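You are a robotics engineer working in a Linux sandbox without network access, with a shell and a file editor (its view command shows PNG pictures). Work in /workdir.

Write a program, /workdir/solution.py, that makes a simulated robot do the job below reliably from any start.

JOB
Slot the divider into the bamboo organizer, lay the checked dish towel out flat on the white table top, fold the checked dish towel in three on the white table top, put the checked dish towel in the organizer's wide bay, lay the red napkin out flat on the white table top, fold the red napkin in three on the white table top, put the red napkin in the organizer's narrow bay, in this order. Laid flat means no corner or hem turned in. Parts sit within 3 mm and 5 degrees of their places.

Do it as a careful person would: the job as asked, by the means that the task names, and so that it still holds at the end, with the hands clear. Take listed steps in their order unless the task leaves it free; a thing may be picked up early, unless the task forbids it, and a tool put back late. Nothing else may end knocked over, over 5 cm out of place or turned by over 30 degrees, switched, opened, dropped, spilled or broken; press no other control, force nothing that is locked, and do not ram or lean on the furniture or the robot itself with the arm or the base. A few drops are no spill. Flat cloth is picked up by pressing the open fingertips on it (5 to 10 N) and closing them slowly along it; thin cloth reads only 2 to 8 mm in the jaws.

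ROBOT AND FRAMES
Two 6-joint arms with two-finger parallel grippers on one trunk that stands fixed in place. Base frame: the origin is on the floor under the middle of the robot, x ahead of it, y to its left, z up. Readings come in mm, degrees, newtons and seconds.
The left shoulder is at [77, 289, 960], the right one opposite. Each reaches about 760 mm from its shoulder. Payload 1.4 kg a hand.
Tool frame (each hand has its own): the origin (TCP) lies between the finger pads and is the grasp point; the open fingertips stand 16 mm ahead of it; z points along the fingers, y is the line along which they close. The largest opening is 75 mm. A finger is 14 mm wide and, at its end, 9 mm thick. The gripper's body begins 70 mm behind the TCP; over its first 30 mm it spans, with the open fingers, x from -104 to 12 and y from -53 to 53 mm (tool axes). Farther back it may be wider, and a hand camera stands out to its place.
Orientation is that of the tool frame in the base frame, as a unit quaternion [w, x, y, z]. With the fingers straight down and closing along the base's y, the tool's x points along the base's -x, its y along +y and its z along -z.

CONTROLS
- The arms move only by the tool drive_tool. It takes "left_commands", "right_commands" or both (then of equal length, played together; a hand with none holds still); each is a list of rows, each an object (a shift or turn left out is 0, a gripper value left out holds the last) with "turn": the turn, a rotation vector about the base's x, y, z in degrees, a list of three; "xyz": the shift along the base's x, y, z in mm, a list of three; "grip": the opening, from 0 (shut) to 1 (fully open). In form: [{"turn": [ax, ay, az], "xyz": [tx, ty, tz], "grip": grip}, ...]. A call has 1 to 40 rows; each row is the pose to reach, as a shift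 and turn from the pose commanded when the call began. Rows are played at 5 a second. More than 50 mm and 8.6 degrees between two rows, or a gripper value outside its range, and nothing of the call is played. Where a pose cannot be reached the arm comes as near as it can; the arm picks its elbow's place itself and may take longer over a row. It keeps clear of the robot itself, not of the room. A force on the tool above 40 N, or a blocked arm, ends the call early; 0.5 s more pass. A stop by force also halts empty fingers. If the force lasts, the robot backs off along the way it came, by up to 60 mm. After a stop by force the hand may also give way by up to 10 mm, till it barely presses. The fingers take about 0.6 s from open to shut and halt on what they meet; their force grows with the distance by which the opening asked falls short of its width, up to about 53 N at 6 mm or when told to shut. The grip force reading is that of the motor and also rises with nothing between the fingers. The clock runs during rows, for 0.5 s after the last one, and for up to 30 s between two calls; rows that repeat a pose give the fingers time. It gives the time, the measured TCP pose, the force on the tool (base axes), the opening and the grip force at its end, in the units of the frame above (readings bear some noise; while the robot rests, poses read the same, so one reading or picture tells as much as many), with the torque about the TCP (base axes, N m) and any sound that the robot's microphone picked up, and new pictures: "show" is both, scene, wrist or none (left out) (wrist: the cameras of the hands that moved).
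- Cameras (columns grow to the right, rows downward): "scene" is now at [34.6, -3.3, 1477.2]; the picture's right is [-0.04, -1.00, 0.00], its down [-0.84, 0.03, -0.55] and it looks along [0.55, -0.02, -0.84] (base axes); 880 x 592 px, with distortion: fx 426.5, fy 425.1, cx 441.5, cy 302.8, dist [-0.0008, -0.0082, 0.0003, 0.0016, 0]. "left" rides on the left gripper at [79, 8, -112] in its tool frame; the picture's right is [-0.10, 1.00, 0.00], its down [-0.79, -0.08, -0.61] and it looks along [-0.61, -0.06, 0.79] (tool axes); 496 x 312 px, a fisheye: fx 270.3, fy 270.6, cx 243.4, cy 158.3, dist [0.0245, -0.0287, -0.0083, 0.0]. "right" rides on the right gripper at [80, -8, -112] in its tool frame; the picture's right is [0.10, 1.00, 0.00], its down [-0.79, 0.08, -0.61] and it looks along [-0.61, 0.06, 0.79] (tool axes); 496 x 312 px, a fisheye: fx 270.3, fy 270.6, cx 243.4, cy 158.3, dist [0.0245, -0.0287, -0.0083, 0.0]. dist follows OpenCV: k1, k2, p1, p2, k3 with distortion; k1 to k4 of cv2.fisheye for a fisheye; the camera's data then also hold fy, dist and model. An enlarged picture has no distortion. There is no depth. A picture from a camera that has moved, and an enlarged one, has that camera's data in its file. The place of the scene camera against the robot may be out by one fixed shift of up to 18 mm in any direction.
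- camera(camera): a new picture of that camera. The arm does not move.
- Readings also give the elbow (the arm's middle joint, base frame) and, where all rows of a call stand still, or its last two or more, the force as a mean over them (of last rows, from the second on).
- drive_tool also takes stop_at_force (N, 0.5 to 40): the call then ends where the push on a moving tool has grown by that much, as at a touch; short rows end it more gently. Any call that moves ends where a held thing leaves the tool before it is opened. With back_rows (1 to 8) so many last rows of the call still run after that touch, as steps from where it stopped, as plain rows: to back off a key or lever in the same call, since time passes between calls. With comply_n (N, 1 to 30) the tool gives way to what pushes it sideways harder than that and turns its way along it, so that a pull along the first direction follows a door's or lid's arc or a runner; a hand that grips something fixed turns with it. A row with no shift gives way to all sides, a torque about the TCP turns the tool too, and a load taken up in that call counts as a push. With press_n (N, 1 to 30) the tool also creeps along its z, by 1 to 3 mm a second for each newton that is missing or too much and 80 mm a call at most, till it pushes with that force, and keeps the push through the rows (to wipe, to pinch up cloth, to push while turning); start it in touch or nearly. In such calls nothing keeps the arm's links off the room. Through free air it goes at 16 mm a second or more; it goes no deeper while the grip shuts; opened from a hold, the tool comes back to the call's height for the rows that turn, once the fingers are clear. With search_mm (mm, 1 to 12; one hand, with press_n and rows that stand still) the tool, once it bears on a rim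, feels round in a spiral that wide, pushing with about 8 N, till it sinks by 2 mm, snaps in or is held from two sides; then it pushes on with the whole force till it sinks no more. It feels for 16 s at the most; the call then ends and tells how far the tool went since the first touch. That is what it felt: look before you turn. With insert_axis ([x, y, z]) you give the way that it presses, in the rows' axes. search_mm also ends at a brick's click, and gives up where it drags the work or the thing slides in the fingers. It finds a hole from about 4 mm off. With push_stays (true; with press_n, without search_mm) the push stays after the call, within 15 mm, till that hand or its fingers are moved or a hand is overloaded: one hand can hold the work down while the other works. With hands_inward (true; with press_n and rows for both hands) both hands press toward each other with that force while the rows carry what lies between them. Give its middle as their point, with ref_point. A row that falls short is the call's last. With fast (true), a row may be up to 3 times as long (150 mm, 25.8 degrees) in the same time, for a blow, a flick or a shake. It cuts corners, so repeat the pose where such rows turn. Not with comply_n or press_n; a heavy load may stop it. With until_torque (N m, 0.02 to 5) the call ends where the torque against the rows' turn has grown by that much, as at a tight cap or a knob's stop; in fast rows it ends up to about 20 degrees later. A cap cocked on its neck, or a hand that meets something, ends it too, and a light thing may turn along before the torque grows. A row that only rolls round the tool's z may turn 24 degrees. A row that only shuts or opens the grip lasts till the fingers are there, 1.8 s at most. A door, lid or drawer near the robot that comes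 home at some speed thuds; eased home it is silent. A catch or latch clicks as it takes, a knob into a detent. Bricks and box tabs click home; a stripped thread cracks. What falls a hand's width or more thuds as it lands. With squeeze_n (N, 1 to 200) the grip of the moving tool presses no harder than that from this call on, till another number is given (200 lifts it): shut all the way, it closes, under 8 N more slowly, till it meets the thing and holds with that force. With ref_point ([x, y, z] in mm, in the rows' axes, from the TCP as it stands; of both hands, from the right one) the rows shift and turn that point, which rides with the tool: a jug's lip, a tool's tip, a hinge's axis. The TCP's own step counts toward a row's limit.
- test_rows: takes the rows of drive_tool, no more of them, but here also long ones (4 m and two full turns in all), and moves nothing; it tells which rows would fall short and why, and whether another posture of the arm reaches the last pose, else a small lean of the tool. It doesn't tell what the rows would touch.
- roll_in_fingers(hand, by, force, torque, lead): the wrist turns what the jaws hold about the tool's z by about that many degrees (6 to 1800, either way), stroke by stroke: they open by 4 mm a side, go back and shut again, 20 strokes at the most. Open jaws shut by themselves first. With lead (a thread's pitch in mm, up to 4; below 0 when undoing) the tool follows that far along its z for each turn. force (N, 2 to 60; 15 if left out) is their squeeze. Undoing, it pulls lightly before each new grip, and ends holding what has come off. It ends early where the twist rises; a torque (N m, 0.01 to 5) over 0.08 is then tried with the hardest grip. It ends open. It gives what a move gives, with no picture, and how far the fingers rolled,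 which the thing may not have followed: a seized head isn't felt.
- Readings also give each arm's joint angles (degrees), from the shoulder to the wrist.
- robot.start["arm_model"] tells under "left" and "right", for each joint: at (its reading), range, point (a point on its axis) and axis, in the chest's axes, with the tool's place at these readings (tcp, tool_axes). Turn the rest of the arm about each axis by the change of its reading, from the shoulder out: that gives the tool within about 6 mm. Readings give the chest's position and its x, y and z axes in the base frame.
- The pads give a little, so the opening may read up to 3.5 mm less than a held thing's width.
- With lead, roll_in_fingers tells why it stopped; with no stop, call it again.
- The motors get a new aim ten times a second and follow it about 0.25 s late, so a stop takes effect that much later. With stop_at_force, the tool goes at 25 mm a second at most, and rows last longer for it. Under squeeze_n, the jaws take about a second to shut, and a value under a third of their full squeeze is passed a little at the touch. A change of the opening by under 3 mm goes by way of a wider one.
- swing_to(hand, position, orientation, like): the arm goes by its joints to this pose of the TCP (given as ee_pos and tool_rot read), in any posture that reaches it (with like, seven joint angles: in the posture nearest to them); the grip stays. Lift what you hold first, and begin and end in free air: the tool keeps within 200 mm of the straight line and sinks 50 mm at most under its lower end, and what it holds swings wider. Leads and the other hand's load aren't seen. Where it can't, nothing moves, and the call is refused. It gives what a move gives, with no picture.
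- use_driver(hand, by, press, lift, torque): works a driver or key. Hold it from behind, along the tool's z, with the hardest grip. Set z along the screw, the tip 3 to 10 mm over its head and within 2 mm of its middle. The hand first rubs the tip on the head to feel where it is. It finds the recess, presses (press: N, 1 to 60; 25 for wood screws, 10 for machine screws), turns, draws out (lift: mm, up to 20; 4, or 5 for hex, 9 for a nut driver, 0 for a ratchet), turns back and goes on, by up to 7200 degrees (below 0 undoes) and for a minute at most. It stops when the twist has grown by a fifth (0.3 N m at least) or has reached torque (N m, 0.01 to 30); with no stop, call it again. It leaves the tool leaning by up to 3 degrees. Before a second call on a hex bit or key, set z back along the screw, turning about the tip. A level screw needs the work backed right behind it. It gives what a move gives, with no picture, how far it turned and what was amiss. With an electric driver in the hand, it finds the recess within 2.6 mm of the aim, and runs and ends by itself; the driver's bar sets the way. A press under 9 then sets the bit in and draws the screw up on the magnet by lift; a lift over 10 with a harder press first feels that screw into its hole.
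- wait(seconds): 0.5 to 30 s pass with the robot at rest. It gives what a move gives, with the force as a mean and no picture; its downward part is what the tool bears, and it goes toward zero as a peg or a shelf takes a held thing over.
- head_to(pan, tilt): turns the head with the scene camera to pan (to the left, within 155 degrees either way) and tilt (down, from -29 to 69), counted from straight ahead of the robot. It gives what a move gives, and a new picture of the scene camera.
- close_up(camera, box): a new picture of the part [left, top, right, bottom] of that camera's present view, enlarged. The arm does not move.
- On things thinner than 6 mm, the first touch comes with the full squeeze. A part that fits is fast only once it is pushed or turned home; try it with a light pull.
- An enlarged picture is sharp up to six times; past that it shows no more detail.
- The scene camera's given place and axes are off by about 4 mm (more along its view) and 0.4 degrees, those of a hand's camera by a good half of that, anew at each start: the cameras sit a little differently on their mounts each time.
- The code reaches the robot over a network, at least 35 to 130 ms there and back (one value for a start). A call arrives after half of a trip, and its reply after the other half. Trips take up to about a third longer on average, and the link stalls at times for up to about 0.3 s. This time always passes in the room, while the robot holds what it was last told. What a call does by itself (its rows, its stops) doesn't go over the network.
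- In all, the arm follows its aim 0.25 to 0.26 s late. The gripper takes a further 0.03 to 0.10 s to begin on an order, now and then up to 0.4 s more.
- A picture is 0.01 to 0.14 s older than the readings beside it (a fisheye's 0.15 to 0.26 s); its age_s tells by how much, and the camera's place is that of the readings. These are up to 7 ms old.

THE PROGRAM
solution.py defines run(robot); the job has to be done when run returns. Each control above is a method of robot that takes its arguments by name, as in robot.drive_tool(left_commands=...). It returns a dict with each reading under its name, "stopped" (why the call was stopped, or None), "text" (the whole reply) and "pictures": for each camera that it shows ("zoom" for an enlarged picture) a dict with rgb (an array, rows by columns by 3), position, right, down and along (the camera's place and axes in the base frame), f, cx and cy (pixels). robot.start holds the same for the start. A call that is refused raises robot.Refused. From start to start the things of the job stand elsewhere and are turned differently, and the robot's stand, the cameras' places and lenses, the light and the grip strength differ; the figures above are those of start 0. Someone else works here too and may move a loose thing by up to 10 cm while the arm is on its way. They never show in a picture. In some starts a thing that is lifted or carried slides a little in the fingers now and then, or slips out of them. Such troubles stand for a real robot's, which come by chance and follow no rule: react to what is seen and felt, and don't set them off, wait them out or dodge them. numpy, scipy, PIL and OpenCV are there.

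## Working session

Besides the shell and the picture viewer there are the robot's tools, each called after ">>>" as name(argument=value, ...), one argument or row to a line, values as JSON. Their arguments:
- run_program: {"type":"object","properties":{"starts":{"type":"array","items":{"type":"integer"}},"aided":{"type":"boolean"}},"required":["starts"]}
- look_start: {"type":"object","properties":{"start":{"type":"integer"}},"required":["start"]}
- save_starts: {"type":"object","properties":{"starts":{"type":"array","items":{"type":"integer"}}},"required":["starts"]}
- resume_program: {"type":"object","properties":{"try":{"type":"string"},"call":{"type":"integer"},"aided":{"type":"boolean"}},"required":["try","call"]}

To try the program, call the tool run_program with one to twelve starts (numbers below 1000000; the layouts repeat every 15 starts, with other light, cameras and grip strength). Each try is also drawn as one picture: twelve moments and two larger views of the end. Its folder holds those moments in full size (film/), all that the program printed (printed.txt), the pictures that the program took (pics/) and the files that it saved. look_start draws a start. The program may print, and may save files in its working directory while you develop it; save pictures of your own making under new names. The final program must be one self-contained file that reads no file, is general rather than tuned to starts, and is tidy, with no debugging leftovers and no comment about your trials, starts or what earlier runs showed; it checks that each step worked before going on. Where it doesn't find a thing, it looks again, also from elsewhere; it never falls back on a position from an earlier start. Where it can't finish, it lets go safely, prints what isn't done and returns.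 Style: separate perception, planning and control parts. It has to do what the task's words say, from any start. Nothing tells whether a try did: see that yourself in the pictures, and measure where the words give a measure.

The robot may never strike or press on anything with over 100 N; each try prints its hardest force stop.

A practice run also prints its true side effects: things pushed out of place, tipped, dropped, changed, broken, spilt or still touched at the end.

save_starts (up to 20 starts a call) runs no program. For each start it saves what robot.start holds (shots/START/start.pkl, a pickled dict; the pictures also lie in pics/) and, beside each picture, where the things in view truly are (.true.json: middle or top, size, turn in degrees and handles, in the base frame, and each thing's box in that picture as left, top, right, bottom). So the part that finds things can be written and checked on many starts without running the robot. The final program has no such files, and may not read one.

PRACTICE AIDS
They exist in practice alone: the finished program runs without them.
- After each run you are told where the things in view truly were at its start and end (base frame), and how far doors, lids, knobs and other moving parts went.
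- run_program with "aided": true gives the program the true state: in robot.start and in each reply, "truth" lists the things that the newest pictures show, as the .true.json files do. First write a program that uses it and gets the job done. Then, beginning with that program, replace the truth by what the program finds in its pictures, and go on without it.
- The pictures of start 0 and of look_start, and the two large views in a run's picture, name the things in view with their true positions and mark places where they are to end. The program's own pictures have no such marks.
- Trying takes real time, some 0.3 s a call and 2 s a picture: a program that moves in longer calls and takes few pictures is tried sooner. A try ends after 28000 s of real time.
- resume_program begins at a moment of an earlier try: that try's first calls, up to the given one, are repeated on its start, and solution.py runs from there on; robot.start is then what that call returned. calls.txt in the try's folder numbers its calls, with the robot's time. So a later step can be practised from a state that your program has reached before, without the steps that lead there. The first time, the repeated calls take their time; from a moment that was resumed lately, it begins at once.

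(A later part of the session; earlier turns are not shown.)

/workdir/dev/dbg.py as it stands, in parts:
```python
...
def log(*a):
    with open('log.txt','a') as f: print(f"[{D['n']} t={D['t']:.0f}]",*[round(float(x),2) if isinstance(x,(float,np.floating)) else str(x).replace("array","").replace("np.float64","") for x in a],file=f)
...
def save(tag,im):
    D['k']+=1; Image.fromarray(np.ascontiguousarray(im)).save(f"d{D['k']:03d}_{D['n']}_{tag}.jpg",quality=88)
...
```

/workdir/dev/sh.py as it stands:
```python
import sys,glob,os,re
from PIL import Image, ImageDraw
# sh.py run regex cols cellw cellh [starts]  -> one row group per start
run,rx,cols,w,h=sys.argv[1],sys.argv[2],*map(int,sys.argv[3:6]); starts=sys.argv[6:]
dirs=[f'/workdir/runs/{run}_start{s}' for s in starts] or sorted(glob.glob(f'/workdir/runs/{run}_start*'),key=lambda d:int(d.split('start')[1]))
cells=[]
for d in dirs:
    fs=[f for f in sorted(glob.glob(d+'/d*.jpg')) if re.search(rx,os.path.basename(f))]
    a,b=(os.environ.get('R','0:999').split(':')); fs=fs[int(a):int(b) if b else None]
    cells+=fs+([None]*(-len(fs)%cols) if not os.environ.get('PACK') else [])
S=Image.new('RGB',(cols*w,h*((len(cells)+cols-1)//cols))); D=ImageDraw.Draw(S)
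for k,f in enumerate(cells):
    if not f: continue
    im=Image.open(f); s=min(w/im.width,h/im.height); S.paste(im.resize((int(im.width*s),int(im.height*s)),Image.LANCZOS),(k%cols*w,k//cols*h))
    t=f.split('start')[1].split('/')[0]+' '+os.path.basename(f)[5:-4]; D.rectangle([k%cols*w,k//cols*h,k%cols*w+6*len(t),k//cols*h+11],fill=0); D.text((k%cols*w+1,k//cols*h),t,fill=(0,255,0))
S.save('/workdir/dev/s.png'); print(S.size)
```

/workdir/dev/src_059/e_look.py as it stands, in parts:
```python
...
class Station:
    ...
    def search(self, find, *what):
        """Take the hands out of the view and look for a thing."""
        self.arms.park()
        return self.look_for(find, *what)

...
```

>>> run_program(
  starts=[4020,4026,4028,4029,4027,4033,4035,4041,4043,4044,4042,4048],
  aided=true,
)

```text
start 4020: the program ran to its end; ended at 81 s after 57 calls; force stops 0; side effects: none; picture: runs/062_start4020/film.png
truly, at the start (base frame, mm): bamboo divider middle [633.0, 25.0, 772.0], turned -69.0 degrees; checked dish towel middle [470.0, 50.0, 759.0]; white table top top [635.0, -22.0, 740.0], turned 90.0 degrees; organizer's wide bay top [485.0, -260.0, 744.0], turned 0.0 degrees; red napkin middle [466.0, 354.0, 762.0]; organizer's narrow bay top [485.0, -406.0, 744.0], turned 0.0 degrees; bamboo organizer middle [485.0, -322.0, 762.0], turned 0.0 degrees; slotted rest middle [633.0, 25.0, 751.0], turned -69.0 degrees
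truly, at the end (base frame, mm): bamboo divider middle [633.0, 25.0, 772.0], turned -69.0 degrees; checked dish towel middle [470.0, 50.0, 759.0]; organizer's wide bay top [485.0, -260.0, 744.0], turned 0.0 degrees; red napkin middle [466.0, 354.0, 762.0]; organizer's narrow bay top [485.0, -406.0, 744.0], turned 0.0 degrees; bamboo organizer middle [485.0, -322.0, 762.0], turned 0.0 degrees; slotted rest middle [633.0, 25.0, 751.0], turned -69.0 degrees
EXC

start 4026: the program ran to its end; ended at 424 s after 297 calls; force stops 0; side effects: none; picture: runs/062_start4026/film.png
truly, at the start (base frame, mm): bamboo divider middle [610.0, 19.0, 772.0], turned -91.0 degrees; checked dish towel middle [470.0, 50.0, 759.0]; white table top top [635.0, -22.0, 740.0], turned 90.0 degrees; organizer's wide bay top [485.0, -260.0, 744.0], turned 0.0 degrees; red napkin middle [466.0, 354.0, 762.0]; organizer's narrow bay top [485.0, -406.0, 744.0], turned 0.0 degrees; slotted rest middle [610.0, 19.0, 751.0], turned -91.0 degrees; bamboo organizer middle [485.0, -322.0, 762.0], turned 0.0 degrees
truly, at the end (base frame, mm): bamboo divider middle [484.0, -345.0, 771.0], turned -180.0 degrees; checked dish towel middle [486.0, -256.0, 747.0]; white table top top [635.0, -22.0, 740.0], turned 90.0 degrees; organizer's wide bay top [484.0, -260.0, 744.0], turned 0.0 degrees; red napkin middle [488.0, -405.0, 746.0]; organizer's narrow bay top [484.0, -406.0, 744.0], turned 0.0 degrees; bamboo organizer middle [484.0, -322.0, 762.0], turned 0.0 degrees
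Done

start 4028: the program ran to its end; ended at 267 s after 192 calls; force stops 0; side effects: check towel is still touched; picture: runs/062_start4028/film.png
truly, at the start (base frame, mm): bamboo divider middle [615.0, 18.0, 772.0], turned -88.0 degrees; checked dish towel middle [470.0, 50.0, 759.0]; white table top top [635.0, -22.0, 740.0], turned 90.0 degrees; red napkin middle [466.0, 354.0, 762.0]; organizer's narrow bay top [485.0, -406.0, 744.0], turned 0.0 degrees; bamboo organizer middle [485.0, -322.0, 762.0], turned 0.0 degrees; slotted rest middle [615.0, 18.0, 751.0], turned -88.0 degrees
truly, at the end (base frame, mm): bamboo divider middle [484.0, -345.0, 771.0], turned -180.0 degrees; checked dish towel middle [427.0, -13.0, 745.0]; white table top top [635.0, -22.0, 740.0], turned 90.0 degrees; organizer's wide bay top [484.0, -260.0, 744.0], turned 0.0 degrees; red napkin middle [466.0, 354.0, 762.0]; organizer's narrow bay top [484.0, -406.0, 744.0], turned 0.0 degrees; slotted rest middle [608.0, 17.0, 751.0], turned -89.0 degrees; bamboo organizer middle [484.0, -322.0, 762.0], turned 0.0 degrees
EXC

start 4029: the program ran to its end; ended at 474 s after 348 calls; force stops 0; side effects: none; picture: runs/062_start4029/film.png
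truly, at the start (base frame, mm): bamboo divider middle [628.0, 69.0, 772.0], turned -102.0 degrees; checked dish towel middle [470.0, 49.0, 759.0]; white table top top [635.0, -22.0, 740.0], turned 90.0 degrees; organizer's wide bay top [485.0, -261.0, 744.0], turned 0.0 degrees; red napkin middle [466.0, 353.0, 762.0]; organizer's narrow bay top [485.0, -407.0, 744.0], turned 0.0 degrees; bamboo organizer middle [485.0, -322.0, 762.0], turned 0.0 degrees; slotted rest middle [628.0, 69.0, 751.0], turned -102.0 degrees
truly, at the end (base frame, mm): bamboo divider middle [484.0, -345.0, 771.0], turned 180.0 degrees; checked dish towel middle [471.0, -261.0, 749.0]; white table top top [635.0, -22.0, 740.0], turned 90.0 degrees; organizer's wide bay top [485.0, -261.0, 744.0], turned 0.0 degrees; red napkin middle [489.0, -415.0, 746.0]; organizer's narrow bay top [485.0, -407.0, 744.0], turned 0.0 degrees; bamboo organizer middle [485.0, -322.0, 762.0], turned 0.0 degrees
Done

start 4027: the program ran to its end; ended at 438 s after 317 calls; force stops 0; side effects: none; picture: runs/062_start4027/film.png
truly, at the start (base frame, mm): bamboo divider middle [704.0, -12.0, 772.0], turned -117.0 degrees; checked dish towel middle [470.0, 50.0, 759.0]; white table top top [635.0, -22.0, 740.0], turned 90.0 degrees; organizer's wide bay top [485.0, -260.0, 744.0], turned 0.0 degrees; red napkin middle [466.0, 354.0, 762.0]; organizer's narrow bay top [485.0, -406.0, 744.0], turned 0.0 degrees; bamboo organizer middle [485.0, -322.0, 762.0], turned 0.0 degrees
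truly, at the end (base frame, mm): bamboo divider middle [486.0, -345.0, 771.0], turned 180.0 degrees; checked dish towel middle [484.0, -255.0, 747.0]; white table top top [635.0, -22.0, 740.0], turned 90.0 degrees; organizer's wide bay top [485.0, -260.0, 744.0], turned 0.0 degrees; red napkin middle [491.0, -408.0, 747.0]; organizer's narrow bay top [485.0, -406.0, 744.0], turned 0.0 degrees; bamboo organizer middle [485.0, -322.0, 762.0], turned 0.0 degrees
Done

start 4033: the program ran to its end; ended at 422 s after 292 calls; force stops 0; side effects: none; picture: runs/062_start4033/film.png
truly, at the start (base frame, mm): bamboo divider middle [693.0, 1.0, 772.0], turned -64.0 degrees; checked dish towel middle [470.0, 49.0, 759.0]; white table top top [635.0, -22.0, 740.0], turned 90.0 degrees; organizer's wide bay top [485.0, -261.0, 744.0], turned 0.0 degrees; red napkin middle [466.0, 353.0, 762.0]; organizer's narrow bay top [485.0, -407.0, 744.0], turned 0.0 degrees; bamboo organizer middle [485.0, -322.0, 762.0], turned 0.0 degrees; slotted rest middle [693.0, 1.0, 751.0], turned -64.0 degrees
truly, at the end (base frame, mm): bamboo divider middle [483.0, -345.0, 771.0], turned 180.0 degrees; checked dish towel middle [485.0, -254.0, 747.0]; white table top top [635.0, -22.0, 740.0], turned 90.0 degrees; organizer's wide bay top [484.0, -261.0, 744.0], turned 0.0 degrees; red napkin middle [480.0, -406.0, 747.0]; organizer's narrow bay top [484.0, -407.0, 744.0], turned 0.0 degrees; bamboo organizer middle [484.0, -322.0, 762.0], turned 0.0 degrees
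Done

start 4035: the program ran to its end; ended at 465 s after 333 calls; force stops 0; side effects: none; picture: runs/062_start4035/film.png
truly, at the start (base frame, mm): bamboo divider middle [633.0, 25.0, 772.0], turned -69.0 degrees; checked dish towel middle [470.0, 49.0, 759.0]; white table top top [635.0, -22.0, 740.0], turned 90.0 degrees; organizer's wide bay top [485.0, -261.0, 744.0], turned 0.0 degrees; red napkin middle [466.0, 353.0, 762.0]; organizer's narrow bay top [485.0, -407.0, 744.0], turned 0.0 degrees; bamboo organizer middle [485.0, -322.0, 762.0], turned 0.0 degrees; slotted rest middle [633.0, 25.0, 751.0], turned -69.0 degrees
truly, at the end (base frame, mm): bamboo divider middle [484.0, -345.0, 771.0], turned 180.0 degrees; checked dish towel middle [487.0, -257.0, 748.0]; white table top top [635.0, -22.0, 740.0], turned 90.0 degrees; organizer's wide bay top [485.0, -260.0, 744.0], turned 0.0 degrees; red napkin middle [493.0, -397.0, 747.0]; organizer's narrow bay top [485.0, -406.0, 744.0], turned 0.0 degrees; bamboo organizer middle [485.0, -322.0, 762.0], turned 0.0 degrees
Done

start 4041: the program ran to its end; ended at 533 s after 383 calls; force stops 0; side effects: none; picture: runs/062_start4041/film.png
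truly, at the start (base frame, mm): bamboo divider middle [610.0, 18.0, 772.0], turned -91.0 degrees; checked dish towel middle [470.0, 49.0, 759.0]; white table top top [635.0, -22.0, 740.0], turned 90.0 degrees; organizer's wide bay top [485.0, -261.0, 744.0], turned 0.0 degrees; red napkin middle [466.0, 353.0, 762.0]; organizer's narrow bay top [485.0, -407.0, 744.0], turned 0.0 degrees; bamboo organizer middle [485.0, -322.0, 762.0], turned 0.0 degrees; slotted rest middle [610.0, 18.0, 751.0], turned -91.0 degrees
truly, at the end (base frame, mm): bamboo divider middle [484.0, -345.0, 771.0], turned 180.0 degrees; checked dish towel middle [487.0, -258.0, 747.0]; white table top top [635.0, -22.0, 740.0], turned 90.0 degrees; organizer's wide bay top [484.0, -260.0, 744.0], turned 0.0 degrees; red napkin middle [493.0, -401.0, 748.0]; organizer's narrow bay top [484.0, -406.0, 744.0], turned 0.0 degrees; bamboo organizer middle [484.0, -322.0, 762.0], turned 0.0 degrees
Done

start 4043: the program ran to its end; ended at 520 s after 354 calls; force stops 0; side effects: none; picture: runs/062_start4043/film.png
truly, at the start (base frame, mm): bamboo divider middle [615.0, 18.0, 772.0], turned -88.0 degrees; checked dish towel middle [470.0, 49.0, 759.0]; white table top top [635.0, -22.0, 740.0], turned 90.0 degrees; organizer's wide bay top [485.0, -261.0, 744.0], turned 0.0 degrees; red napkin middle [466.0, 353.0, 762.0]; organizer's narrow bay top [485.0, -407.0, 744.0], turned 0.0 degrees; bamboo organizer middle [485.0, -322.0, 762.0], turned 0.0 degrees; slotted rest middle [615.0, 18.0, 751.0], turned -88.0 degrees
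truly, at the end (base frame, mm): bamboo divider middle [484.0, -345.0, 771.0], turned 180.0 degrees; checked dish towel middle [483.0, -255.0, 747.0]; white table top top [635.0, -22.0, 740.0], turned 90.0 degrees; organizer's wide bay top [484.0, -261.0, 744.0], turned 0.0 degrees; red napkin middle [495.0, -405.0, 747.0]; organizer's narrow bay top [484.0, -407.0, 744.0], turned 0.0 degrees; bamboo organizer middle [484.0, -322.0, 762.0], turned 0.0 degrees
Done

start 4044: the program ran to its end; ended at 448 s after 307 calls; force stops 0; side effects: none; picture: runs/062_start4044/film.png
truly, at the start (base frame, mm): bamboo divider middle [628.0, 69.0, 772.0], turned -102.0 degrees; checked dish towel middle [470.0, 49.0, 759.0]; white table top top [635.0, -22.0, 740.0], turned 90.0 degrees; organizer's wide bay top [485.0, -261.0, 744.0], turned 0.0 degrees; red napkin middle [466.0, 353.0, 762.0]; organizer's narrow bay top [485.0, -407.0, 744.0], turned 0.0 degrees; bamboo organizer middle [485.0, -322.0, 762.0], turned 0.0 degrees; slotted rest middle [628.0, 69.0, 751.0], turned -102.0 degrees
truly, at the end (base frame, mm): bamboo divider middle [484.0, -345.0, 771.0], turned 180.0 degrees; checked dish towel middle [473.0, -262.0, 749.0]; white table top top [635.0, -22.0, 740.0], turned 90.0 degrees; organizer's wide bay top [485.0, -261.0, 744.0], turned 0.0 degrees; red napkin middle [489.0, -413.0, 746.0]; organizer's narrow bay top [485.0, -407.0, 744.0], turned 0.0 degrees; bamboo organizer middle [485.0, -322.0, 762.0], turned 0.0 degrees
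Done

start 4042: the program ran to its end; ended at 433 s after 291 calls; force stops 0; side effects: none; picture: runs/062_start4042/film.png
truly, at the start (base frame, mm): bamboo divider middle [704.0, -12.0, 772.0], turned -117.0 degrees; checked dish towel middle [470.0, 49.0, 759.0]; white table top top [635.0, -22.0, 740.0], turned 90.0 degrees; organizer's wide bay top [485.0, -261.0, 744.0], turned 0.0 degrees; red napkin middle [466.0, 353.0, 762.0]; organizer's narrow bay top [485.0, -407.0, 744.0], turned 0.0 degrees; bamboo organizer middle [485.0, -322.0, 762.0], turned 0.0 degrees
truly, at the end (base frame, mm): bamboo divider middle [485.0, -345.0, 771.0], turned -180.0 degrees; checked dish towel middle [486.0, -253.0, 747.0]; white table top top [635.0, -22.0, 740.0], turned 90.0 degrees; organizer's wide bay top [485.0, -261.0, 744.0], turned 0.0 degrees; red napkin middle [494.0, -398.0, 748.0]; organizer's narrow bay top [485.0, -407.0, 744.0], turned 0.0 degrees; bamboo organizer middle [485.0, -322.0, 762.0], turned 0.0 degrees
Done

start 4048: the program ran to its end; ended at 399 s after 290 calls; force stops 0; side effects: none; picture: runs/062_start4048/film.png
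truly, at the start (base frame, mm): bamboo divider middle [693.0, 1.0, 772.0], turned -64.0 degrees; checked dish towel middle [470.0, 49.0, 759.0]; white table top top [635.0, -22.0, 740.0], turned 90.0 degrees; organizer's wide bay top [485.0, -261.0, 744.0], turned 0.0 degrees; red napkin middle [466.0, 353.0, 762.0]; organizer's narrow bay top [485.0, -407.0, 744.0], turned 0.0 degrees; bamboo organizer middle [485.0, -322.0, 762.0], turned 0.0 degrees; slotted rest middle [693.0, 1.0, 751.0], turned -64.0 degrees
truly, at the end (base frame, mm): bamboo divider middle [483.0, -345.0, 771.0], turned 180.0 degrees; checked dish towel middle [484.0, -253.0, 747.0]; white table top top [635.0, -22.0, 740.0], turned 90.0 degrees; organizer's wide bay top [484.0, -261.0, 744.0], turned 0.0 degrees; red napkin middle [490.0, -406.0, 747.0]; organizer's narrow bay top [484.0, -407.0, 744.0], turned 0.0 degrees; bamboo organizer middle [484.0, -322.0, 762.0], turned 0.0 degrees
Done
```

```bash
cd /workdir; for s in 4020 4028; do tail -32 runs/062_start$s/log.txt | grep -v '^  *[~^]' | cut -c1-200 | grep -v '^  File\|^    ' | tail -12; done; cat > dev/cs.py <<'E'
import sys,glob,json,re,numpy as np
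for kind in sys.argv[2]:
  for d in sorted(glob.glob(f'/workdir/runs/{sys.argv[1]}_start*')):
    R={}; pl=''
    def out():
        if 'R' not in R and 'E' not in R: return
        c=lambda t:np.array(R[t]['c']); m=(c('P')-c('L'))[:,1]; s=f"{d[-4:]} {pl} gath L{-m[0]:3d}{-m[1]:3d} R{m[2]:3d}{m[3]:3d} asym{(-m[0]-m[2])/2:4.0f}{(-m[1]-m[3])/2:4.0f} op {R['P']['open'][1]:.1f} {R['P']['open'][0]:.1f} roll {R['L']['roll'][1]:4.1f} {R['L']['roll'][0]:4.1f} tq {R['L']['tq'][1][0]:5.2f} {R['L']['tq'][0][0]:5.2f}"
        if 'U' in R: s+=f" | U z{c('U')[0,2]:3d}{c('U')[1,2]:3d} hem{c('U')[2,1]:5d}{c('U')[3,1]:5d}"
        if 'E' in R: s+=f" | E {c('E')[2,1]:5d}{c('E')[3,1]:5d}"
        if 'R' in R: s+=f" | R {c('R')[2,1]:5d} w{c('R')[0,1]-c('R')[2,1]:4d}{c('R')[1,1]-c('R')[3,1]:4d} top{R['R']['top']:3.0f}"
        if 'B' in R: b=c('B'); s+=f" | B w{b[0,1]-b[2,1]:4d}{b[1,1]-b[3,1]:4d} l{b[0,0]-b[1,0]:4d}{b[2,0]-b[3,0]:4d} top{R['B']['top']:3.0f}"
        print(s)
    for l in open(d+'/log.txt'):
        if ' fold {' in l: n=[int(float(x)) for x in re.findall(r'-?\d+\.?\d*',l.split('fold')[1])]; p=f"x{n[4]} {n[6]:3d}/{n[7]} {n[2]:3d}/{n[3]}"
        m=re.search(r'\] C (.) (.) (\{.*)',l)
        if m and m[1]==kind:
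            if m[2]=='F': out(); R={}; pl=p
            R[m[2]]=json.loads(m[3])
    out()
E
python3 dev/cs.py 062 cr
```

```text
[4 t=4] organizer [ 481.  -315.2] 0.2 817.45
[4 t=4] survey [-4.   6.8 -2.5] -1 294.51
[6 t=4] organizer [ 485. -322.] 0.21 833.33
[21 t=27] SETBACK the right hand's camera does not see enough of the organizer
[24 t=31] organizer [ 485. -322.] 0.21 837.27
[39 t=54] SETBACK the right hand's camera does not see enough of the organizer
[42 t=57] organizer [ 485. -322.] 0.21 847.13
[57 t=81] SETBACK the right hand's camera does not see enough of the organizer
[57 t=81] e 2041, in run
<run_path>.Setback: the right hand's camera does not see enough of the organizer

[57 t=81] end real 83.09
[176 t=244] C c R {"c": [[-133, -195, 2], [-139, -50, 1], [125, -194, 2], [126, -82, 1]], "tips": [[-184, 282, 268], [-197, -512, 273]], "open": [19.6, 19.6], "top": 23.0, "tq": [[0.0, -0.07, -0.01], 
[178 t=244] look che cover 0.37 c [443.6 -12.6] [282.4 130.8] yaw -1.02 slack inf fold 20.63 | true [[314, -81, 742], [572, -77, 742], [571, 35, 741], [306, 64, 741]] 763.0
[178 t=244] keep foldc
[179 t=244] organizer [ 484.  -322.1] -0.11 991.11
[179 t=244] slide {'right': (([351.9,  -7.3]), ([328.3,  -8.9]))}
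[184 t=252] match right [0. 2.] 0.93 z -2.38 off [-1.2 -2. ]
[192 t=267] clamped 1.9
[192 t=267] SETBACK the fingers do not get hold of the folded checked dish towel
[192 t=267] Traceback (most recent call last):
<run_path>.Setback: the fingers do not get hold of the folded checked dish towel

[192 t=267] end real 411.81
4026 x326   0/20   0/20 gath L 12 13 R 23 24 asym  -6  -6 op 2.9 2.9 roll  0.2  0.3 tq  0.09  0.11 | U z  7133 hem -155 -160 | E  -165  -51 | R  -192 w  24  34 top 22 | B w 132 133 l-274-265 top 16
4027 x334  -1/26  -1/26 gath L 19 15 R 28 21 asym  -4  -3 op 2.5 2.8 roll  0.1  0.2 tq  0.03 -0.05 | U z 23  2 hem -153 -154 | E  -149 -149 | R  -165 w 133 133 top  7 | B w 134 132 l-267-268 top 19
4028 x328   1/20   1/32 gath L355  8 R 11352 asym 172-172 op 2.7 2.8 roll  0.2 -0.2 tq  0.17  0.09 | U z  1102 hem -183    5 | E  -184  -87 | R  -194 w  -1  32 top 23
4029 x316  15/20   0/14 gath L358 11 R 18353 asym 170-171 op 2.2 2.5 roll  1.5  0.7 tq -0.36  0.24 | U z -2105 hem -181   11 | E  -190  -86 | R  -203 w  17  76 top 30 | B w 123 144 l-259-263 top 36
4033 x331   0/26   0/26 gath L 15 15 R 30 23 asym  -8  -4 op 2.8 2.9 roll  0.4  0.0 tq  0.17  0.10 | U z 23  6 hem -150 -153 | E  -147 -150 | R  -172 w   7   7 top  6 | B w 134 131 l-267-268 top 22
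4035 x310  -1/14  -1/20 gath L 43 17 R 22 24 asym  10  -4 op 2.7 2.8 roll -0.0 -0.1 tq  0.20 -0.04 | U z 37136 hem -165 -154 | E  -168  -71 | R  -211 w  46  42 top 30 | B w 123 115 l-285-249 top 33
4041 x315  14/20  -1/20 gath L357  9 R 26363 asym 166-177 op 2.3 2.7 roll  1.1  0.1 tq -0.28  0.15 | U z  1 29 hem -151   27 | E  -165  -47 | R  -191 w  25  27 top 19 | B w 134 131 l-268-265 top 21
4042 x331  -1/26  -1/26 gath L357  9 R 21367 asym 168-179 op 2.4 2.2 roll  0.6  0.2 tq  0.15  0.06 | U z 43  2 hem -149 -154 | E  -179  -65 | R  -208 w  45  47 top  7 | B w 134 130 l-267-266 top 21
4043 x323   1/20   1/32 gath L 16 29 R 24 25 asym  -4   2 op 2.6 2.5 roll  0.3 -0.0 tq  0.19  0.03 | U z101 19 hem -149 -150 | E  -164  -64 | R  -184 w -14  23 top 40 | B w 148 145 l-262-264 top 26
4044 x317   0/20   0/20 gath L 44 11 R 37 20 asym   4  -4 op 2.5 2.5 roll -0.6  0.6 tq  0.16 -0.09 | U z 52116 hem -155 -157 | E  -164  -62 | R  -190 w  28  33 top 38 | B w  20  19 l  -5  -9 top 38
4048 x329   0/26   0/26 gath L 16 14 R 27 21 asym  -6  -4 op 2.0 2.6 roll  0.2  0.0 tq  0.07 -0.05 | U z  1 26 hem -156   17 | E  -149  -41 | R  -172 w   7  10 top 13 | B w 134 133 l-267-267 top 20
4026 x338   0/32   0/20 gath L 26 20 R 21 18 asym   2   1 op 2.1 2.1 roll  0.4  0.1 tq  0.09  0.14 | U z  1 12 hem -102    7 | E  -104 -107 | R  -107 w  83  81 top  4 | B w  82  81 l-245-249 top 16
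4027 x354   0/32   0/20 gath L 25 19 R 19 21 asym   3  -1 op 2.3 2.5 roll  0.2  0.1 tq  0.04 -0.09 | U z 15 75 hem  -93  -94 | E   -93  -88 | R  -109 w  78  80 top 23 | B w  81  79 l-245-248 top 28
4029 x338   0/32   0/26 gath L-217 32 R 23-216 asym-120 124 op 1.8 2.2 roll  0.4  0.5 tq  0.09  0.27 | U z 49 46 hem -105  -94 | E  -110  -98 | R  -121 w  14  19 top 25 | B w  79  80 l-239-246 top 14
4033 x351  -1/32  -1/26 gath L-21 23 R 24-18 asym -22  20 op 1.6 2.0 roll  0.7  0.2 tq  0.09  0.05 | U z  1 16 hem  -97   16 | E  -102 -101 | R  -103 w  82  81 top  4 | B w  81  80 l-248-249 top 25
4035 x332   0/26   0/14 gath L 26 22 R 21 19 asym   2   2 op 2.2 2.2 roll -0.1 -0.3 tq  0.17  0.09 | U z  1 16 hem -100    7 | E  -107  -47 | R  -120 w 100  70 top 26 | B w  97  98 l-243-244 top 22
4041 x335  -1/32  -1/20 gath L 30 19 R 17 24 asym   6  -2 op 1.6 2.5 roll  0.3  0.1 tq  0.02  0.14 | U z  1 19 hem -103    8 | E   -97  -38 | R  -112 w  83  74 top 23 | B w  83  72 l-247-240 top 27
4042 x350  -1/32  -1/20 gath L-220 35 R 30-215 asym-125 125 op 2.1 2.4 roll  0.8  0.2 tq  0.11  0.03 | U z  1 14 hem  -94   10 | E   -88  -89 | R  -112 w   8  10 top 21 | B w   6  10 l  -2  -5 top 28
4043 x331  -1/26  -1/14 gath L 25 16 R 21 21 asym   2  -2 op 2.4 2.4 roll  0.3  0.1 tq  0.16 -0.11 | U z 17 92 hem  -84  -89 | E   -88  -98 | R  -103 w  81  82 top 21 | B w  -2  15 l  -8  -8 top 24
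4044 x340  -1/32  -1/26 gath L-22 26 R 21-23 asym -22  24 op 2.4 2.2 roll  0.0  0.4 tq  0.11  0.08 | U z 12 48 hem  -95 -103 | E  -103 -102 | R  -107 w  83  81 top  4 | B w  81  81 l-247-247 top 16
4048 x350  -1/32  -1/20 gath L-25 20 R 21-21 asym -23  20 op 1.5 2.3 roll  0.5 -0.1 tq  0.01 -0.11 | U z  1 11 hem -103    5 | E  -114  -33 | R  -113 w   9  11 top  4 | B w  82  80 l-247-248 top 16
```

```bash
cd /workdir; python3 - <<'E'
s=open('dev/cs.py').read()
s=s.replace("c=lambda t:np.array(R[t]['c']);","c=lambda t:order(R[t]['c']);")
s=s.replace("for kind in","""def order(c):
    c=sorted(c); n,f=sorted(c[:2],key=lambda p:-p[1]),sorted(c[2:],key=lambda p:-p[1]); return np.array([n[0],f[0],n[1],f[1]])
for kind in""",1)
open('dev/cs.py','w').write(s)
E
python3 dev/cs.py 062 cr; python3 - <<'E'
import glob
from PIL import Image
fs=sorted(glob.glob('/workdir/runs/062_start4020/pics/*right.png'))[:6]+sorted(glob.glob('/workdir/runs/062_start4035/pics/*right.png'))[1:3]
S=Image.new('RGB',(4*400,2*252))
for k,f in enumerate(fs): S.paste(Image.open(f).resize((400,252)),(k%4*400,k//4*252))
S.save('/workdir/dev/s.png'); print([f[-14:] for f in fs])
E
```

```text
4026 x326   0/20   0/20 gath L 12 13 R 23 24 asym  -6  -6 op 2.9 2.9 roll  0.2  0.3 tq  0.09  0.11 | U z  7133 hem -155 -160 | E  -152 -165 | R  -168 w 134 124 top 22 | B w 132 133 l-274-265 top 16
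4027 x334  -1/26  -1/26 gath L 19 15 R 28 21 asym  -4  -3 op 2.5 2.8 roll  0.1  0.2 tq  0.03 -0.05 | U z 23  2 hem -153 -154 | E  -149 -149 | R  -165 w 133 133 top  7 | B w 134 132 l-267-268 top 19
4028 x328   1/20   1/32 gath L 16 28 R 23 21 asym  -4   4 op 2.7 2.8 roll  0.2 -0.2 tq  0.17  0.09 | U z102 99 hem -152 -183 | E  -147 -184 | R  -195 w 145 112 top 23
4029 x316  15/20   0/14 gath L 17 25 R 27 17 asym  -5   4 op 2.2 2.5 roll  1.5  0.7 tq -0.36  0.24 | U z105 17 hem -146 -181 | E  -135 -190 | R  -186 w 151  92 top 30 | B w 123 144 l-259-263 top 36
4033 x331   0/26   0/26 gath L 15 15 R 30 23 asym  -8  -4 op 2.8 2.9 roll  0.4  0.0 tq  0.17  0.10 | U z 23  6 hem -150 -153 | E  -147 -150 | R  -165 w 134 134 top  6 | B w 134 131 l-267-268 top 22
4035 x310  -1/14  -1/20 gath L 43 17 R 22 24 asym  10  -4 op 2.7 2.8 roll -0.0 -0.1 tq  0.20 -0.04 | U z 37136 hem -165 -154 | E  -160 -168 | R  -165 w 113 117 top 30 | B w 123 115 l-285-249 top 33
4041 x315  14/20  -1/20 gath L 20 13 R 32 24 asym  -6  -6 op 2.3 2.7 roll  1.1  0.1 tq -0.28  0.15 | U z 29  6 hem -145 -151 | E  -151 -165 | R  -166 w 132 130 top 19 | B w 134 131 l-268-265 top 21
4042 x331  -1/26  -1/26 gath L 15 16 R 30 23 asym  -8  -4 op 2.4 2.2 roll  0.6  0.2 tq  0.15  0.06 | U z 43  2 hem -149 -154 | E  -146 -179 | R  -163 w 134 132 top  7 | B w 134 130 l-267-266 top 21
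4043 x323   1/20   1/32 gath L 16 29 R 24 25 asym  -4   2 op 2.6 2.5 roll  0.3 -0.0 tq  0.19  0.03 | U z101 19 hem -149 -150 | E  -154 -164 | R  -198 w 152 115 top 40 | B w 148 145 l-262-264 top 26
4044 x317   0/20   0/20 gath L 44 11 R 37 20 asym   4  -4 op 2.5 2.5 roll -0.6  0.6 tq  0.16 -0.09 | U z 52116 hem -155 -157 | E  -152 -164 | R  -162 w 112 107 top 38 | B w 139 140 l-265-261 top 38
4048 x329   0/26   0/26 gath L 16 14 R 27 21 asym  -6  -4 op 2.0 2.6 roll  0.2  0.0 tq  0.07 -0.05 | U z 26  2 hem -149 -156 | E  -149 -149 | R  -165 w 135 132 top 13 | B w 134 133 l-267-267 top 20
4026 x338   0/32   0/20 gath L 26 20 R 21 18 asym   2   1 op 2.1 2.1 roll  0.4  0.1 tq  0.09  0.14 | U z 12 52 hem  -97 -102 | E  -104 -107 | R  -107 w  83  81 top  4 | B w  82  81 l-245-249 top 16
4027 x354   0/32   0/20 gath L 25 19 R 19 21 asym   3  -1 op 2.3 2.5 roll  0.2  0.1 tq  0.04 -0.09 | U z 15 75 hem  -93  -94 | E   -93  -88 | R  -109 w  78  80 top 23 | B w  81  79 l-245-248 top 28
4029 x338   0/32   0/26 gath L 29 22 R 18 25 asym   6  -2 op 1.8 2.2 roll  0.4  0.5 tq  0.09  0.27 | U z 49 46 hem -105  -94 | E  -110  -98 | R  -107 w  84  79 top 25 | B w  79  80 l-239-246 top 14
4033 x351  -1/32  -1/26 gath L 23 18 R 21 24 asym   1  -3 op 1.6 2.0 roll  0.7  0.2 tq  0.09  0.05 | U z 16 51 hem  -97  -97 | E  -102 -101 | R  -103 w  82  81 top  4 | B w  81  80 l-248-249 top 25
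4035 x332   0/26   0/14 gath L 26 22 R 21 19 asym   2   2 op 2.2 2.2 roll -0.1 -0.3 tq  0.17  0.09 | U z 16 74 hem  -89 -100 | E   -86 -107 | R  -120 w 100  70 top 26 | B w  97  98 l-243-244 top 22
4041 x335  -1/32  -1/20 gath L 30 19 R 17 24 asym   6  -2 op 1.6 2.5 roll  0.3  0.1 tq  0.02  0.14 | U z 19 50 hem  -95 -103 | E   -88  -97 | R  -112 w  83  74 top 23 | B w  83  72 l-247-240 top 27
4042 x350  -1/32  -1/20 gath L 24 19 R 21 22 asym   2  -2 op 2.1 2.4 roll  0.8  0.2 tq  0.11  0.03 | U z 14 51 hem  -90  -94 | E   -88  -89 | R  -104 w  84  82 top 21 | B w  81  77 l-247-244 top 28
4043 x331  -1/26  -1/14 gath L 25 16 R 21 21 asym   2  -2 op 2.4 2.4 roll  0.3  0.1 tq  0.16 -0.11 | U z 17 92 hem  -84  -89 | E   -88  -98 | R  -103 w  81  82 top 21 | B w 101  84 l-243-243 top 24
4044 x340  -1/32  -1/26 gath L 26 23 R 22 21 asym   2   1 op 2.4 2.2 roll  0.0  0.4 tq  0.11  0.08 | U z 12 48 hem  -95 -103 | E  -103 -102 | R  -107 w  83  81 top  4 | B w  81  81 l-247-247 top 16
4048 x350  -1/32  -1/20 gath L 20 21 R 25 21 asym  -2   0 op 1.5 2.3 roll  0.5 -0.1 tq  0.01 -0.11 | U z 11 92 hem  -92 -103 | E   -98 -114 | R  -104 w  83  81 top  4 | B w  82  80 l-247-248 top 16
['/000_right.png', '/009_right.png', '/013_right.png', '/016_right.png', '/020_right.png', '/031_right.png', '/009_right.png', '/013_right.png']
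```

View /workdir/dev/s.png

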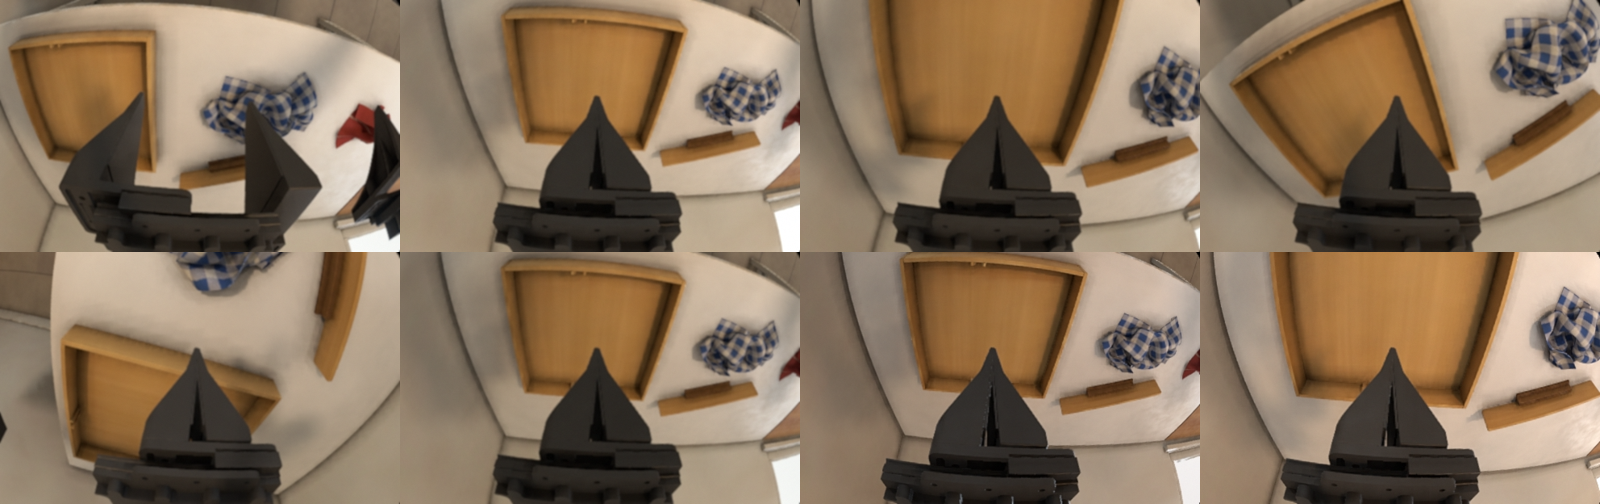

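```bash
cd /workdir; R=0:4 python3 dev/sh.py 062 '_[PU][lr]\.jpg' 4 410 230 4026 4028 4035 4044 4027; head -12 runs/062_start4020/calls.txt | cut -c1-200; cat runs/062_start4020/pics/009_right.json
```

```text
(1640, 1150)
1 2.5 s drive_tool
2 3.6 s head_to
3 3.8 s camera
4 4.0 s close_up
5 4.3 s camera
6 4.5 s close_up
7 6.5 s drive_tool
8 7.9 s wait
9 8.0 s camera
10 9.9 s drive_tool
11 11.3 s wait
12 11.4 s camera
{"position": [230.4, -324.5, 1103.7], "right": [-0.096, 0.9954, -0.0093], "down": [0.7021, 0.0743, 0.7082], "along": [0.7056, 0.0615, -0.7059], "f": 270.3, "cx": 243.4, "cy": 158.3, "fy": 270.6, "dist": [0.0245, -0.0287, -0.0083, 0.0], "model": "fisheye", "age_s": 0.2}
```

View /workdir/dev/s.png

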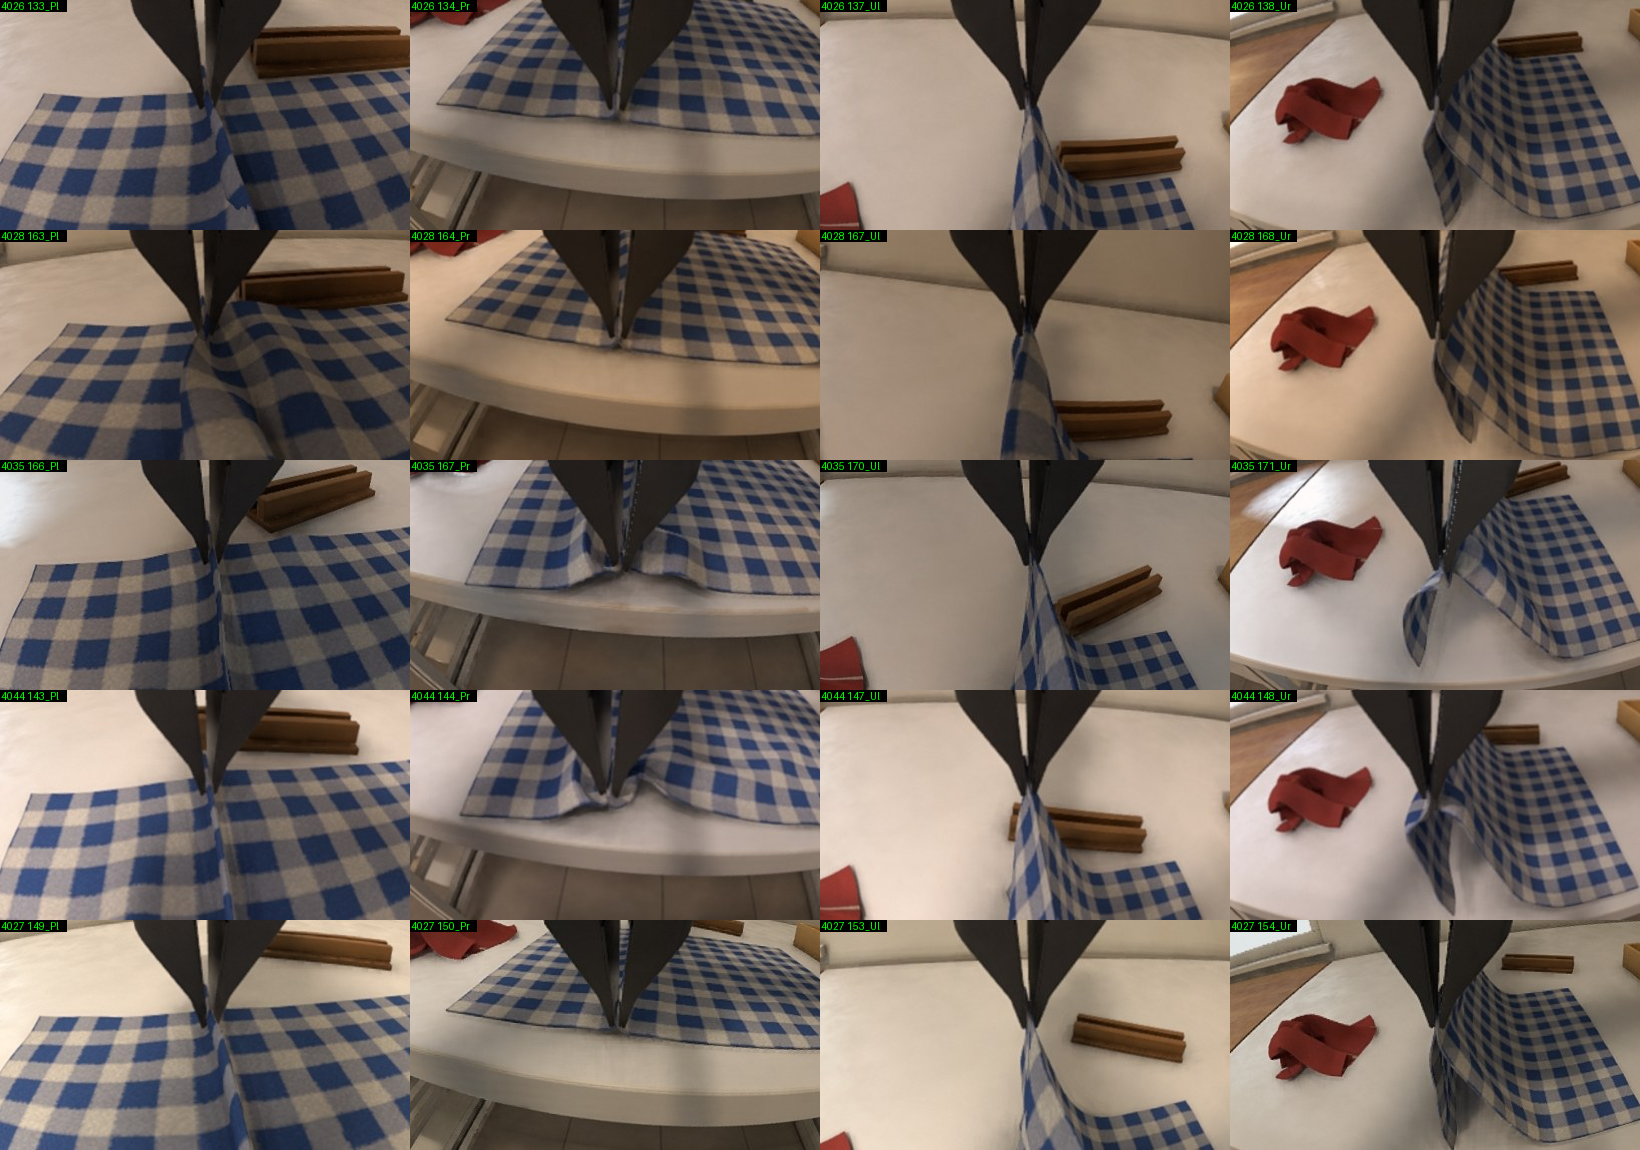

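```bash
cd /workdir; for s in 4026 4027 4028 4029 4033 4035 4041 4042 4043 4044 4048; do echo "== $s"; awk '/ fold \{/{n++} n==1' runs/062_start$s/log.txt | awk '/ C c U/{exit} {print}' | grep -v ' C c F' | sed 's/"open.*"f"/f/; s/"c": //; s/  */ /g; s/, /,/g' | cut -c1-190; done
```

```text
== 4026
[118 t=160] fold {'left': (([555.9,128.6]),0,(20.0)),'right': (([326.4,128.6]),0,(20.0))}
[124 t=170] match left [-7. 2.] 0.97 z 0.73 off [ 6.6 -1.8]
[125 t=170] match right [1. 0.] 0.91 z -5.78 off [-0.3 -0.7]
[129 t=174] C c L {[[-132,123,1],[132,118,5],[-133,-253,1],[132,-262,1]],"tips": [[117,0,3],[-113,-1,3]],f: [[-3.8,0.8,8.9],[1.4,-0.1,7.7]],"roll": [0.3,0.2]}
[132 t=183] C c P {[[-132,111,1],[136,105,5],[-133,-230,1],[135,-238,1]],"tips": [[120,0,6],[-113,0,6]],f: [[2.3,-1.3,0.1],[0.7,1.7,-0.7]],"roll": [0.0,-0.0]}
[134 t=183] pinched {'left': 2.9,'right': 2.9}
== 4027
[137 t=180] fold {'left': (([573.6,122. ]),-1,(26.0)),'right': (([334.5,125.3]),-1,(26.0))}
[143 t=190] match left [ 3. -1.] 0.98 z 1.31 off [0.7 0.3]
[144 t=190] match right [4. 2.] 0.88 z -5.26 off [-2.9 -0.2]
[145 t=190] C c L {[[-126,130,1],[140,124,5],[-129,-256,1],[138,-256,1]],"tips": [[123,0,4],[-120,0,4]],f: [[-4.6,2.1,8.0],[-1.2,0.2,7.8]],"roll": [0.2,0.1]}
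[148 t=203] C c P {[[-127,111,1],[140,109,5],[-129,-228,1],[137,-235,1]],"tips": [[125,1,6],[-118,-2,7]],f: [[0.1,-0.6,-0.8],[0.4,2.8,-1.5]],"roll": [-0.1,-0.4]}
[150 t=203] pinched {'left': 2.8,'right': 2.5}
== 4028
[148 t=206] fold {'left': (([565.1,116.7]),1,(32.0)),'right': (([328.1,114.4]),1,(20.0))}
[154 t=216] match left [ 2. -2.] 0.94 z 0.19 off [5.3 0.4]
[155 t=216] match right [1. 3.] 0.92 z -6.32 off [ 0.7 -2.3]
[159 t=220] C c L {[[-126,125,1],[141,117,5],[-132,-253,1],[128,-263,1]],"tips": [[123,-1,4],[-115,-2,3]],f: [[-3.3,1.3,7.9],[-0.4,-2.5,7.0]],"roll": [-0.2,0.2]}
[162 t=228] C c P {[[-133,-230,1],[-123,109,1],[130,-242,1],[145,89,5]],"tips": [[123,1,7],[-115,-2,5]],f: [[2.1,-0.9,-0.8],[0.2,-0.3,-0.8]],"roll": [0.1,-0.2]}
[164 t=228] pinched {'left': 2.8,'right': 2.7}
== 4029
[132 t=178] fold {'left': (([553.9,124.2]),0,(14.0)),'right': (([316.2,122.2]),15,(20.0))}
[138 t=188] match left [-11. 0.] 0.97 z 1.81 off [11.6 0. ]
[139 t=188] match right [0. 5.] 0.93 z -6.32 off [-0.1 -6.1]
[143 t=192] C c L {[[-129,128,1],[137,122,5],[-128,-257,1],[137,-256,1]],"tips": [[120,0,3],[-117,-1,2]],f: [[2.1,-0.8,9.3],[0.6,2.1,10.3]],"roll": [0.7,1.5]}
[146 t=200] C c P {[[-139,-230,1],[-126,111,1],[126,-239,1],[141,97,4]],"tips": [[122,1,5],[-114,-1,5]],f: [[0.3,1.1,1.4],[0.8,0.6,-0.7]],"roll": [0.7,1.2]}
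[148 t=200] pinched {'left': 2.5,'right': 2.2}
== 4033
[122 t=173] fold {'left': (([572.6,123.9]),0,(26.0)),'right': (([331.6,124.6]),0,(26.0))}
[128 t=182] match left [-1. 0.] 0.97 z 0.57 off [ 5.2 -1. ]
[129 t=182] match right [-3. 4.] 0.96 z -4.62 off [ 4.1 -2. ]
[133 t=187] C c L {[[-128,131,1],[137,126,6],[-132,-255,1],[134,-256,1]],"tips": [[126,-1,4],[-116,2,4]],f: [[-3.3,1.5,7.3],[-1.2,-2.2,7.6]],"roll": [0.0,0.4]}
[136 t=196] C c P {[[-129,116,1],[139,111,5],[-134,-225,1],[132,-233,1]],"tips": [[126,1,6],[-116,2,7]],f: [[2.1,-0.7,-0.6],[1.3,1.8,-1.0]],"roll": [-0.1,0.1]}
[138 t=196] pinched {'left': 2.9,'right': 2.8}
== 4035
[151 t=209] fold {'left': (([549.5,124.8]),-1,(20.0)),'right': (([310.6,127.3]),-1,(14.0))}
[157 t=218] match left [0. 5.] 0.93 z 0.56 off [-0.9 -3.5]
[158 t=218] match right [-6. 8.] 0.93 z -6.94 off [ 5.3 -7.5]
[162 t=222] C c L {[[-126,132,2],[139,126,5],[-129,-254,1],[138,-257,1]],"tips": [[122,-4,3],[-117,0,3]],f: [[-3.3,2.0,8.7],[-1.8,-4.5,6.5]],"roll": [-0.1,-0.0]}
[165 t=231] C c P {[[-143,89,1],[125,109,5],[-128,-232,1],[140,-233,1]],"tips": [[122,-2,6],[-115,2,5]],f: [[1.7,-1.1,-0.6],[0.3,1.4,-0.7]],"roll": [-0.2,0.0]}
[167 t=231] pinched {'left': 2.8,'right': 2.7}
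== 4041
[166 t=226] fold {'left': (([552. ,124.6]),-1,(20.0)),'right': (([315. ,127.1]),14,(20.0))}
[172 t=235] match left [-5. 3.] 0.97 z 0.79 off [ 4.5 -2.4]
[173 t=235] match right [ 1. 10.] 0.94 z -6.14 off [ -0.9 -10.1]
[177 t=239] C c L {[[-127,131,1],[141,120,5],[-127,-258,1],[138,-256,1]],"tips": [[122,0,3],[-117,0,3]],f: [[-4.3,0.8,7.5],[-0.3,-0.3,8.6]],"roll": [0.1,1.1]}
[180 t=248] C c P {[[-135,-226,1],[-128,111,1],[132,-232,1],[140,107,5]],"tips": [[121,0,6],[-115,1,6]],f: [[-0.7,-0.2,-0.8],[1.0,-0.1,-1.0]],"roll": [-0.2,0.8]}
[182 t=248] pinched {'left': 2.7,'right': 2.3}
== 4042
[122 t=169] fold {'left': (([570.5,122. ]),-1,(26.0)),'right': (([331.6,124.8]),-1,(26.0))}
[128 t=178] match left [4. 0.] 0.97 z 0.76 off [-0.5 0.3]
[129 t=178] match right [0. 5.] 0.94 z -5.04 off [ 1.9 -3.6]
[133 t=183] C c L {[[-125,132,1],[140,126,6],[-129,-255,1],[136,-257,1]],"tips": [[122,0,4],[-115,2,4]],f: [[-2.6,0.1,7.8],[-0.8,-2.3,7.3]],"roll": [0.2,0.6]}
[136 t=193] C c P {[[-131,-225,1],[-126,117,1],[135,-234,1],[141,110,5]],"tips": [[122,1,6],[-115,1,7]],f: [[3.7,-2.4,-0.2],[-1.2,-1.4,-0.8]],"roll": [0.0,-0.0]}
[138 t=193] pinched {'left': 2.2,'right': 2.4}
== 4043
[152 t=221] fold {'left': (([559.1,118.7]),1,(32.0)),'right': (([323.3,116.5]),1,(20.0))}
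[158 t=231] match left [ 5. -1.] 0.97 z 0.8 off [ 0.4 -1.5]
[159 t=231] match right [2. 4.] 0.9 z -6.13 off [-0.8 -3. ]
[160 t=231] C c L {[[-119,132,1],[145,118,5],[-130,-252,1],[132,-259,1]],"tips": [[121,-2,4],[-116,-3,3]],f: [[-3.8,1.1,8.0],[-0.9,-0.7,8.9]],"roll": [-0.0,0.3]}
[163 t=245] C c P {[[-117,116,1],[149,89,5],[-127,-228,1],[138,-234,1]],"tips": [[121,2,6],[-115,-3,6]],f: [[1.0,-0.4,0.0],[0.7,1.2,-1.2]],"roll": [0.4,-0.0]}
[165 t=245] pinched {'left': 2.5,'right': 2.6}
== 4044
[128 t=175] fold {'left': (([554. ,124.6]),0,(20.0)),'right': (([317.2,125.3]),0,(20.0))}
[134 t=185] match left [-9. 7.] 0.97 z 1.56 off [10.1 -7.6]
[135 t=185] match right [-4. 5.] 0.94 z -7.09 off [ 2.3 -7.2]
[139 t=189] C c L {[[-128,128,1],[140,119,5],[-127,-257,1],[138,-257,1]],"tips": [[119,0,4],[-117,-2,2]],f: [[0.8,-1.1,7.6],[0.0,-1.4,8.9]],"roll": [0.6,-0.6]}
[142 t=202] C c P {[[-143,84,1],[124,108,5],[-135,-220,1],[132,-237,1]],"tips": [[121,-1,6],[-115,1,5]],f: [[2.8,-1.4,0.6],[0.7,1.0,-1.3]],"roll": [-0.1,0.1]}
[144 t=202] pinched {'left': 2.5,'right': 2.5}
== 4048
[121 t=160] fold {'left': (([570.3,122.1]),0,(26.0)),'right': (([329.9,124.1]),0,(26.0))}
[127 t=170] match left [0. 0.] 0.94 z 0.29 off [ 4.2 -1.4]
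[128 t=170] match right [-1. 0.] 0.94 z -4.88 off [1.9 0.7]
[132 t=174] C c L {[[-127,131,1],[139,123,6],[-130,-256,1],[136,-256,1]],"tips": [[126,0,3],[-115,1,4]],f: [[-4.2,1.7,8.8],[-0.7,-0.4,6.3]],"roll": [0.0,0.2]}
[133 t=185] ! stopped in row 4 (left hand): the held thing left the tool; the commanded pose is now the measured one
[136 t=188] C c P {[[-128,115,1],[140,109,5],[-133,-229,1],[134,-235,1]],"tips": [[126,2,7],[-116,2,7]],f: [[-0.7,-0.5,-1.2],[1.2,2.5,-1.9]],"roll": [0.1,-0.2]}
[138 t=188] pinched {'left': 2.6,'right': 2.0}
```

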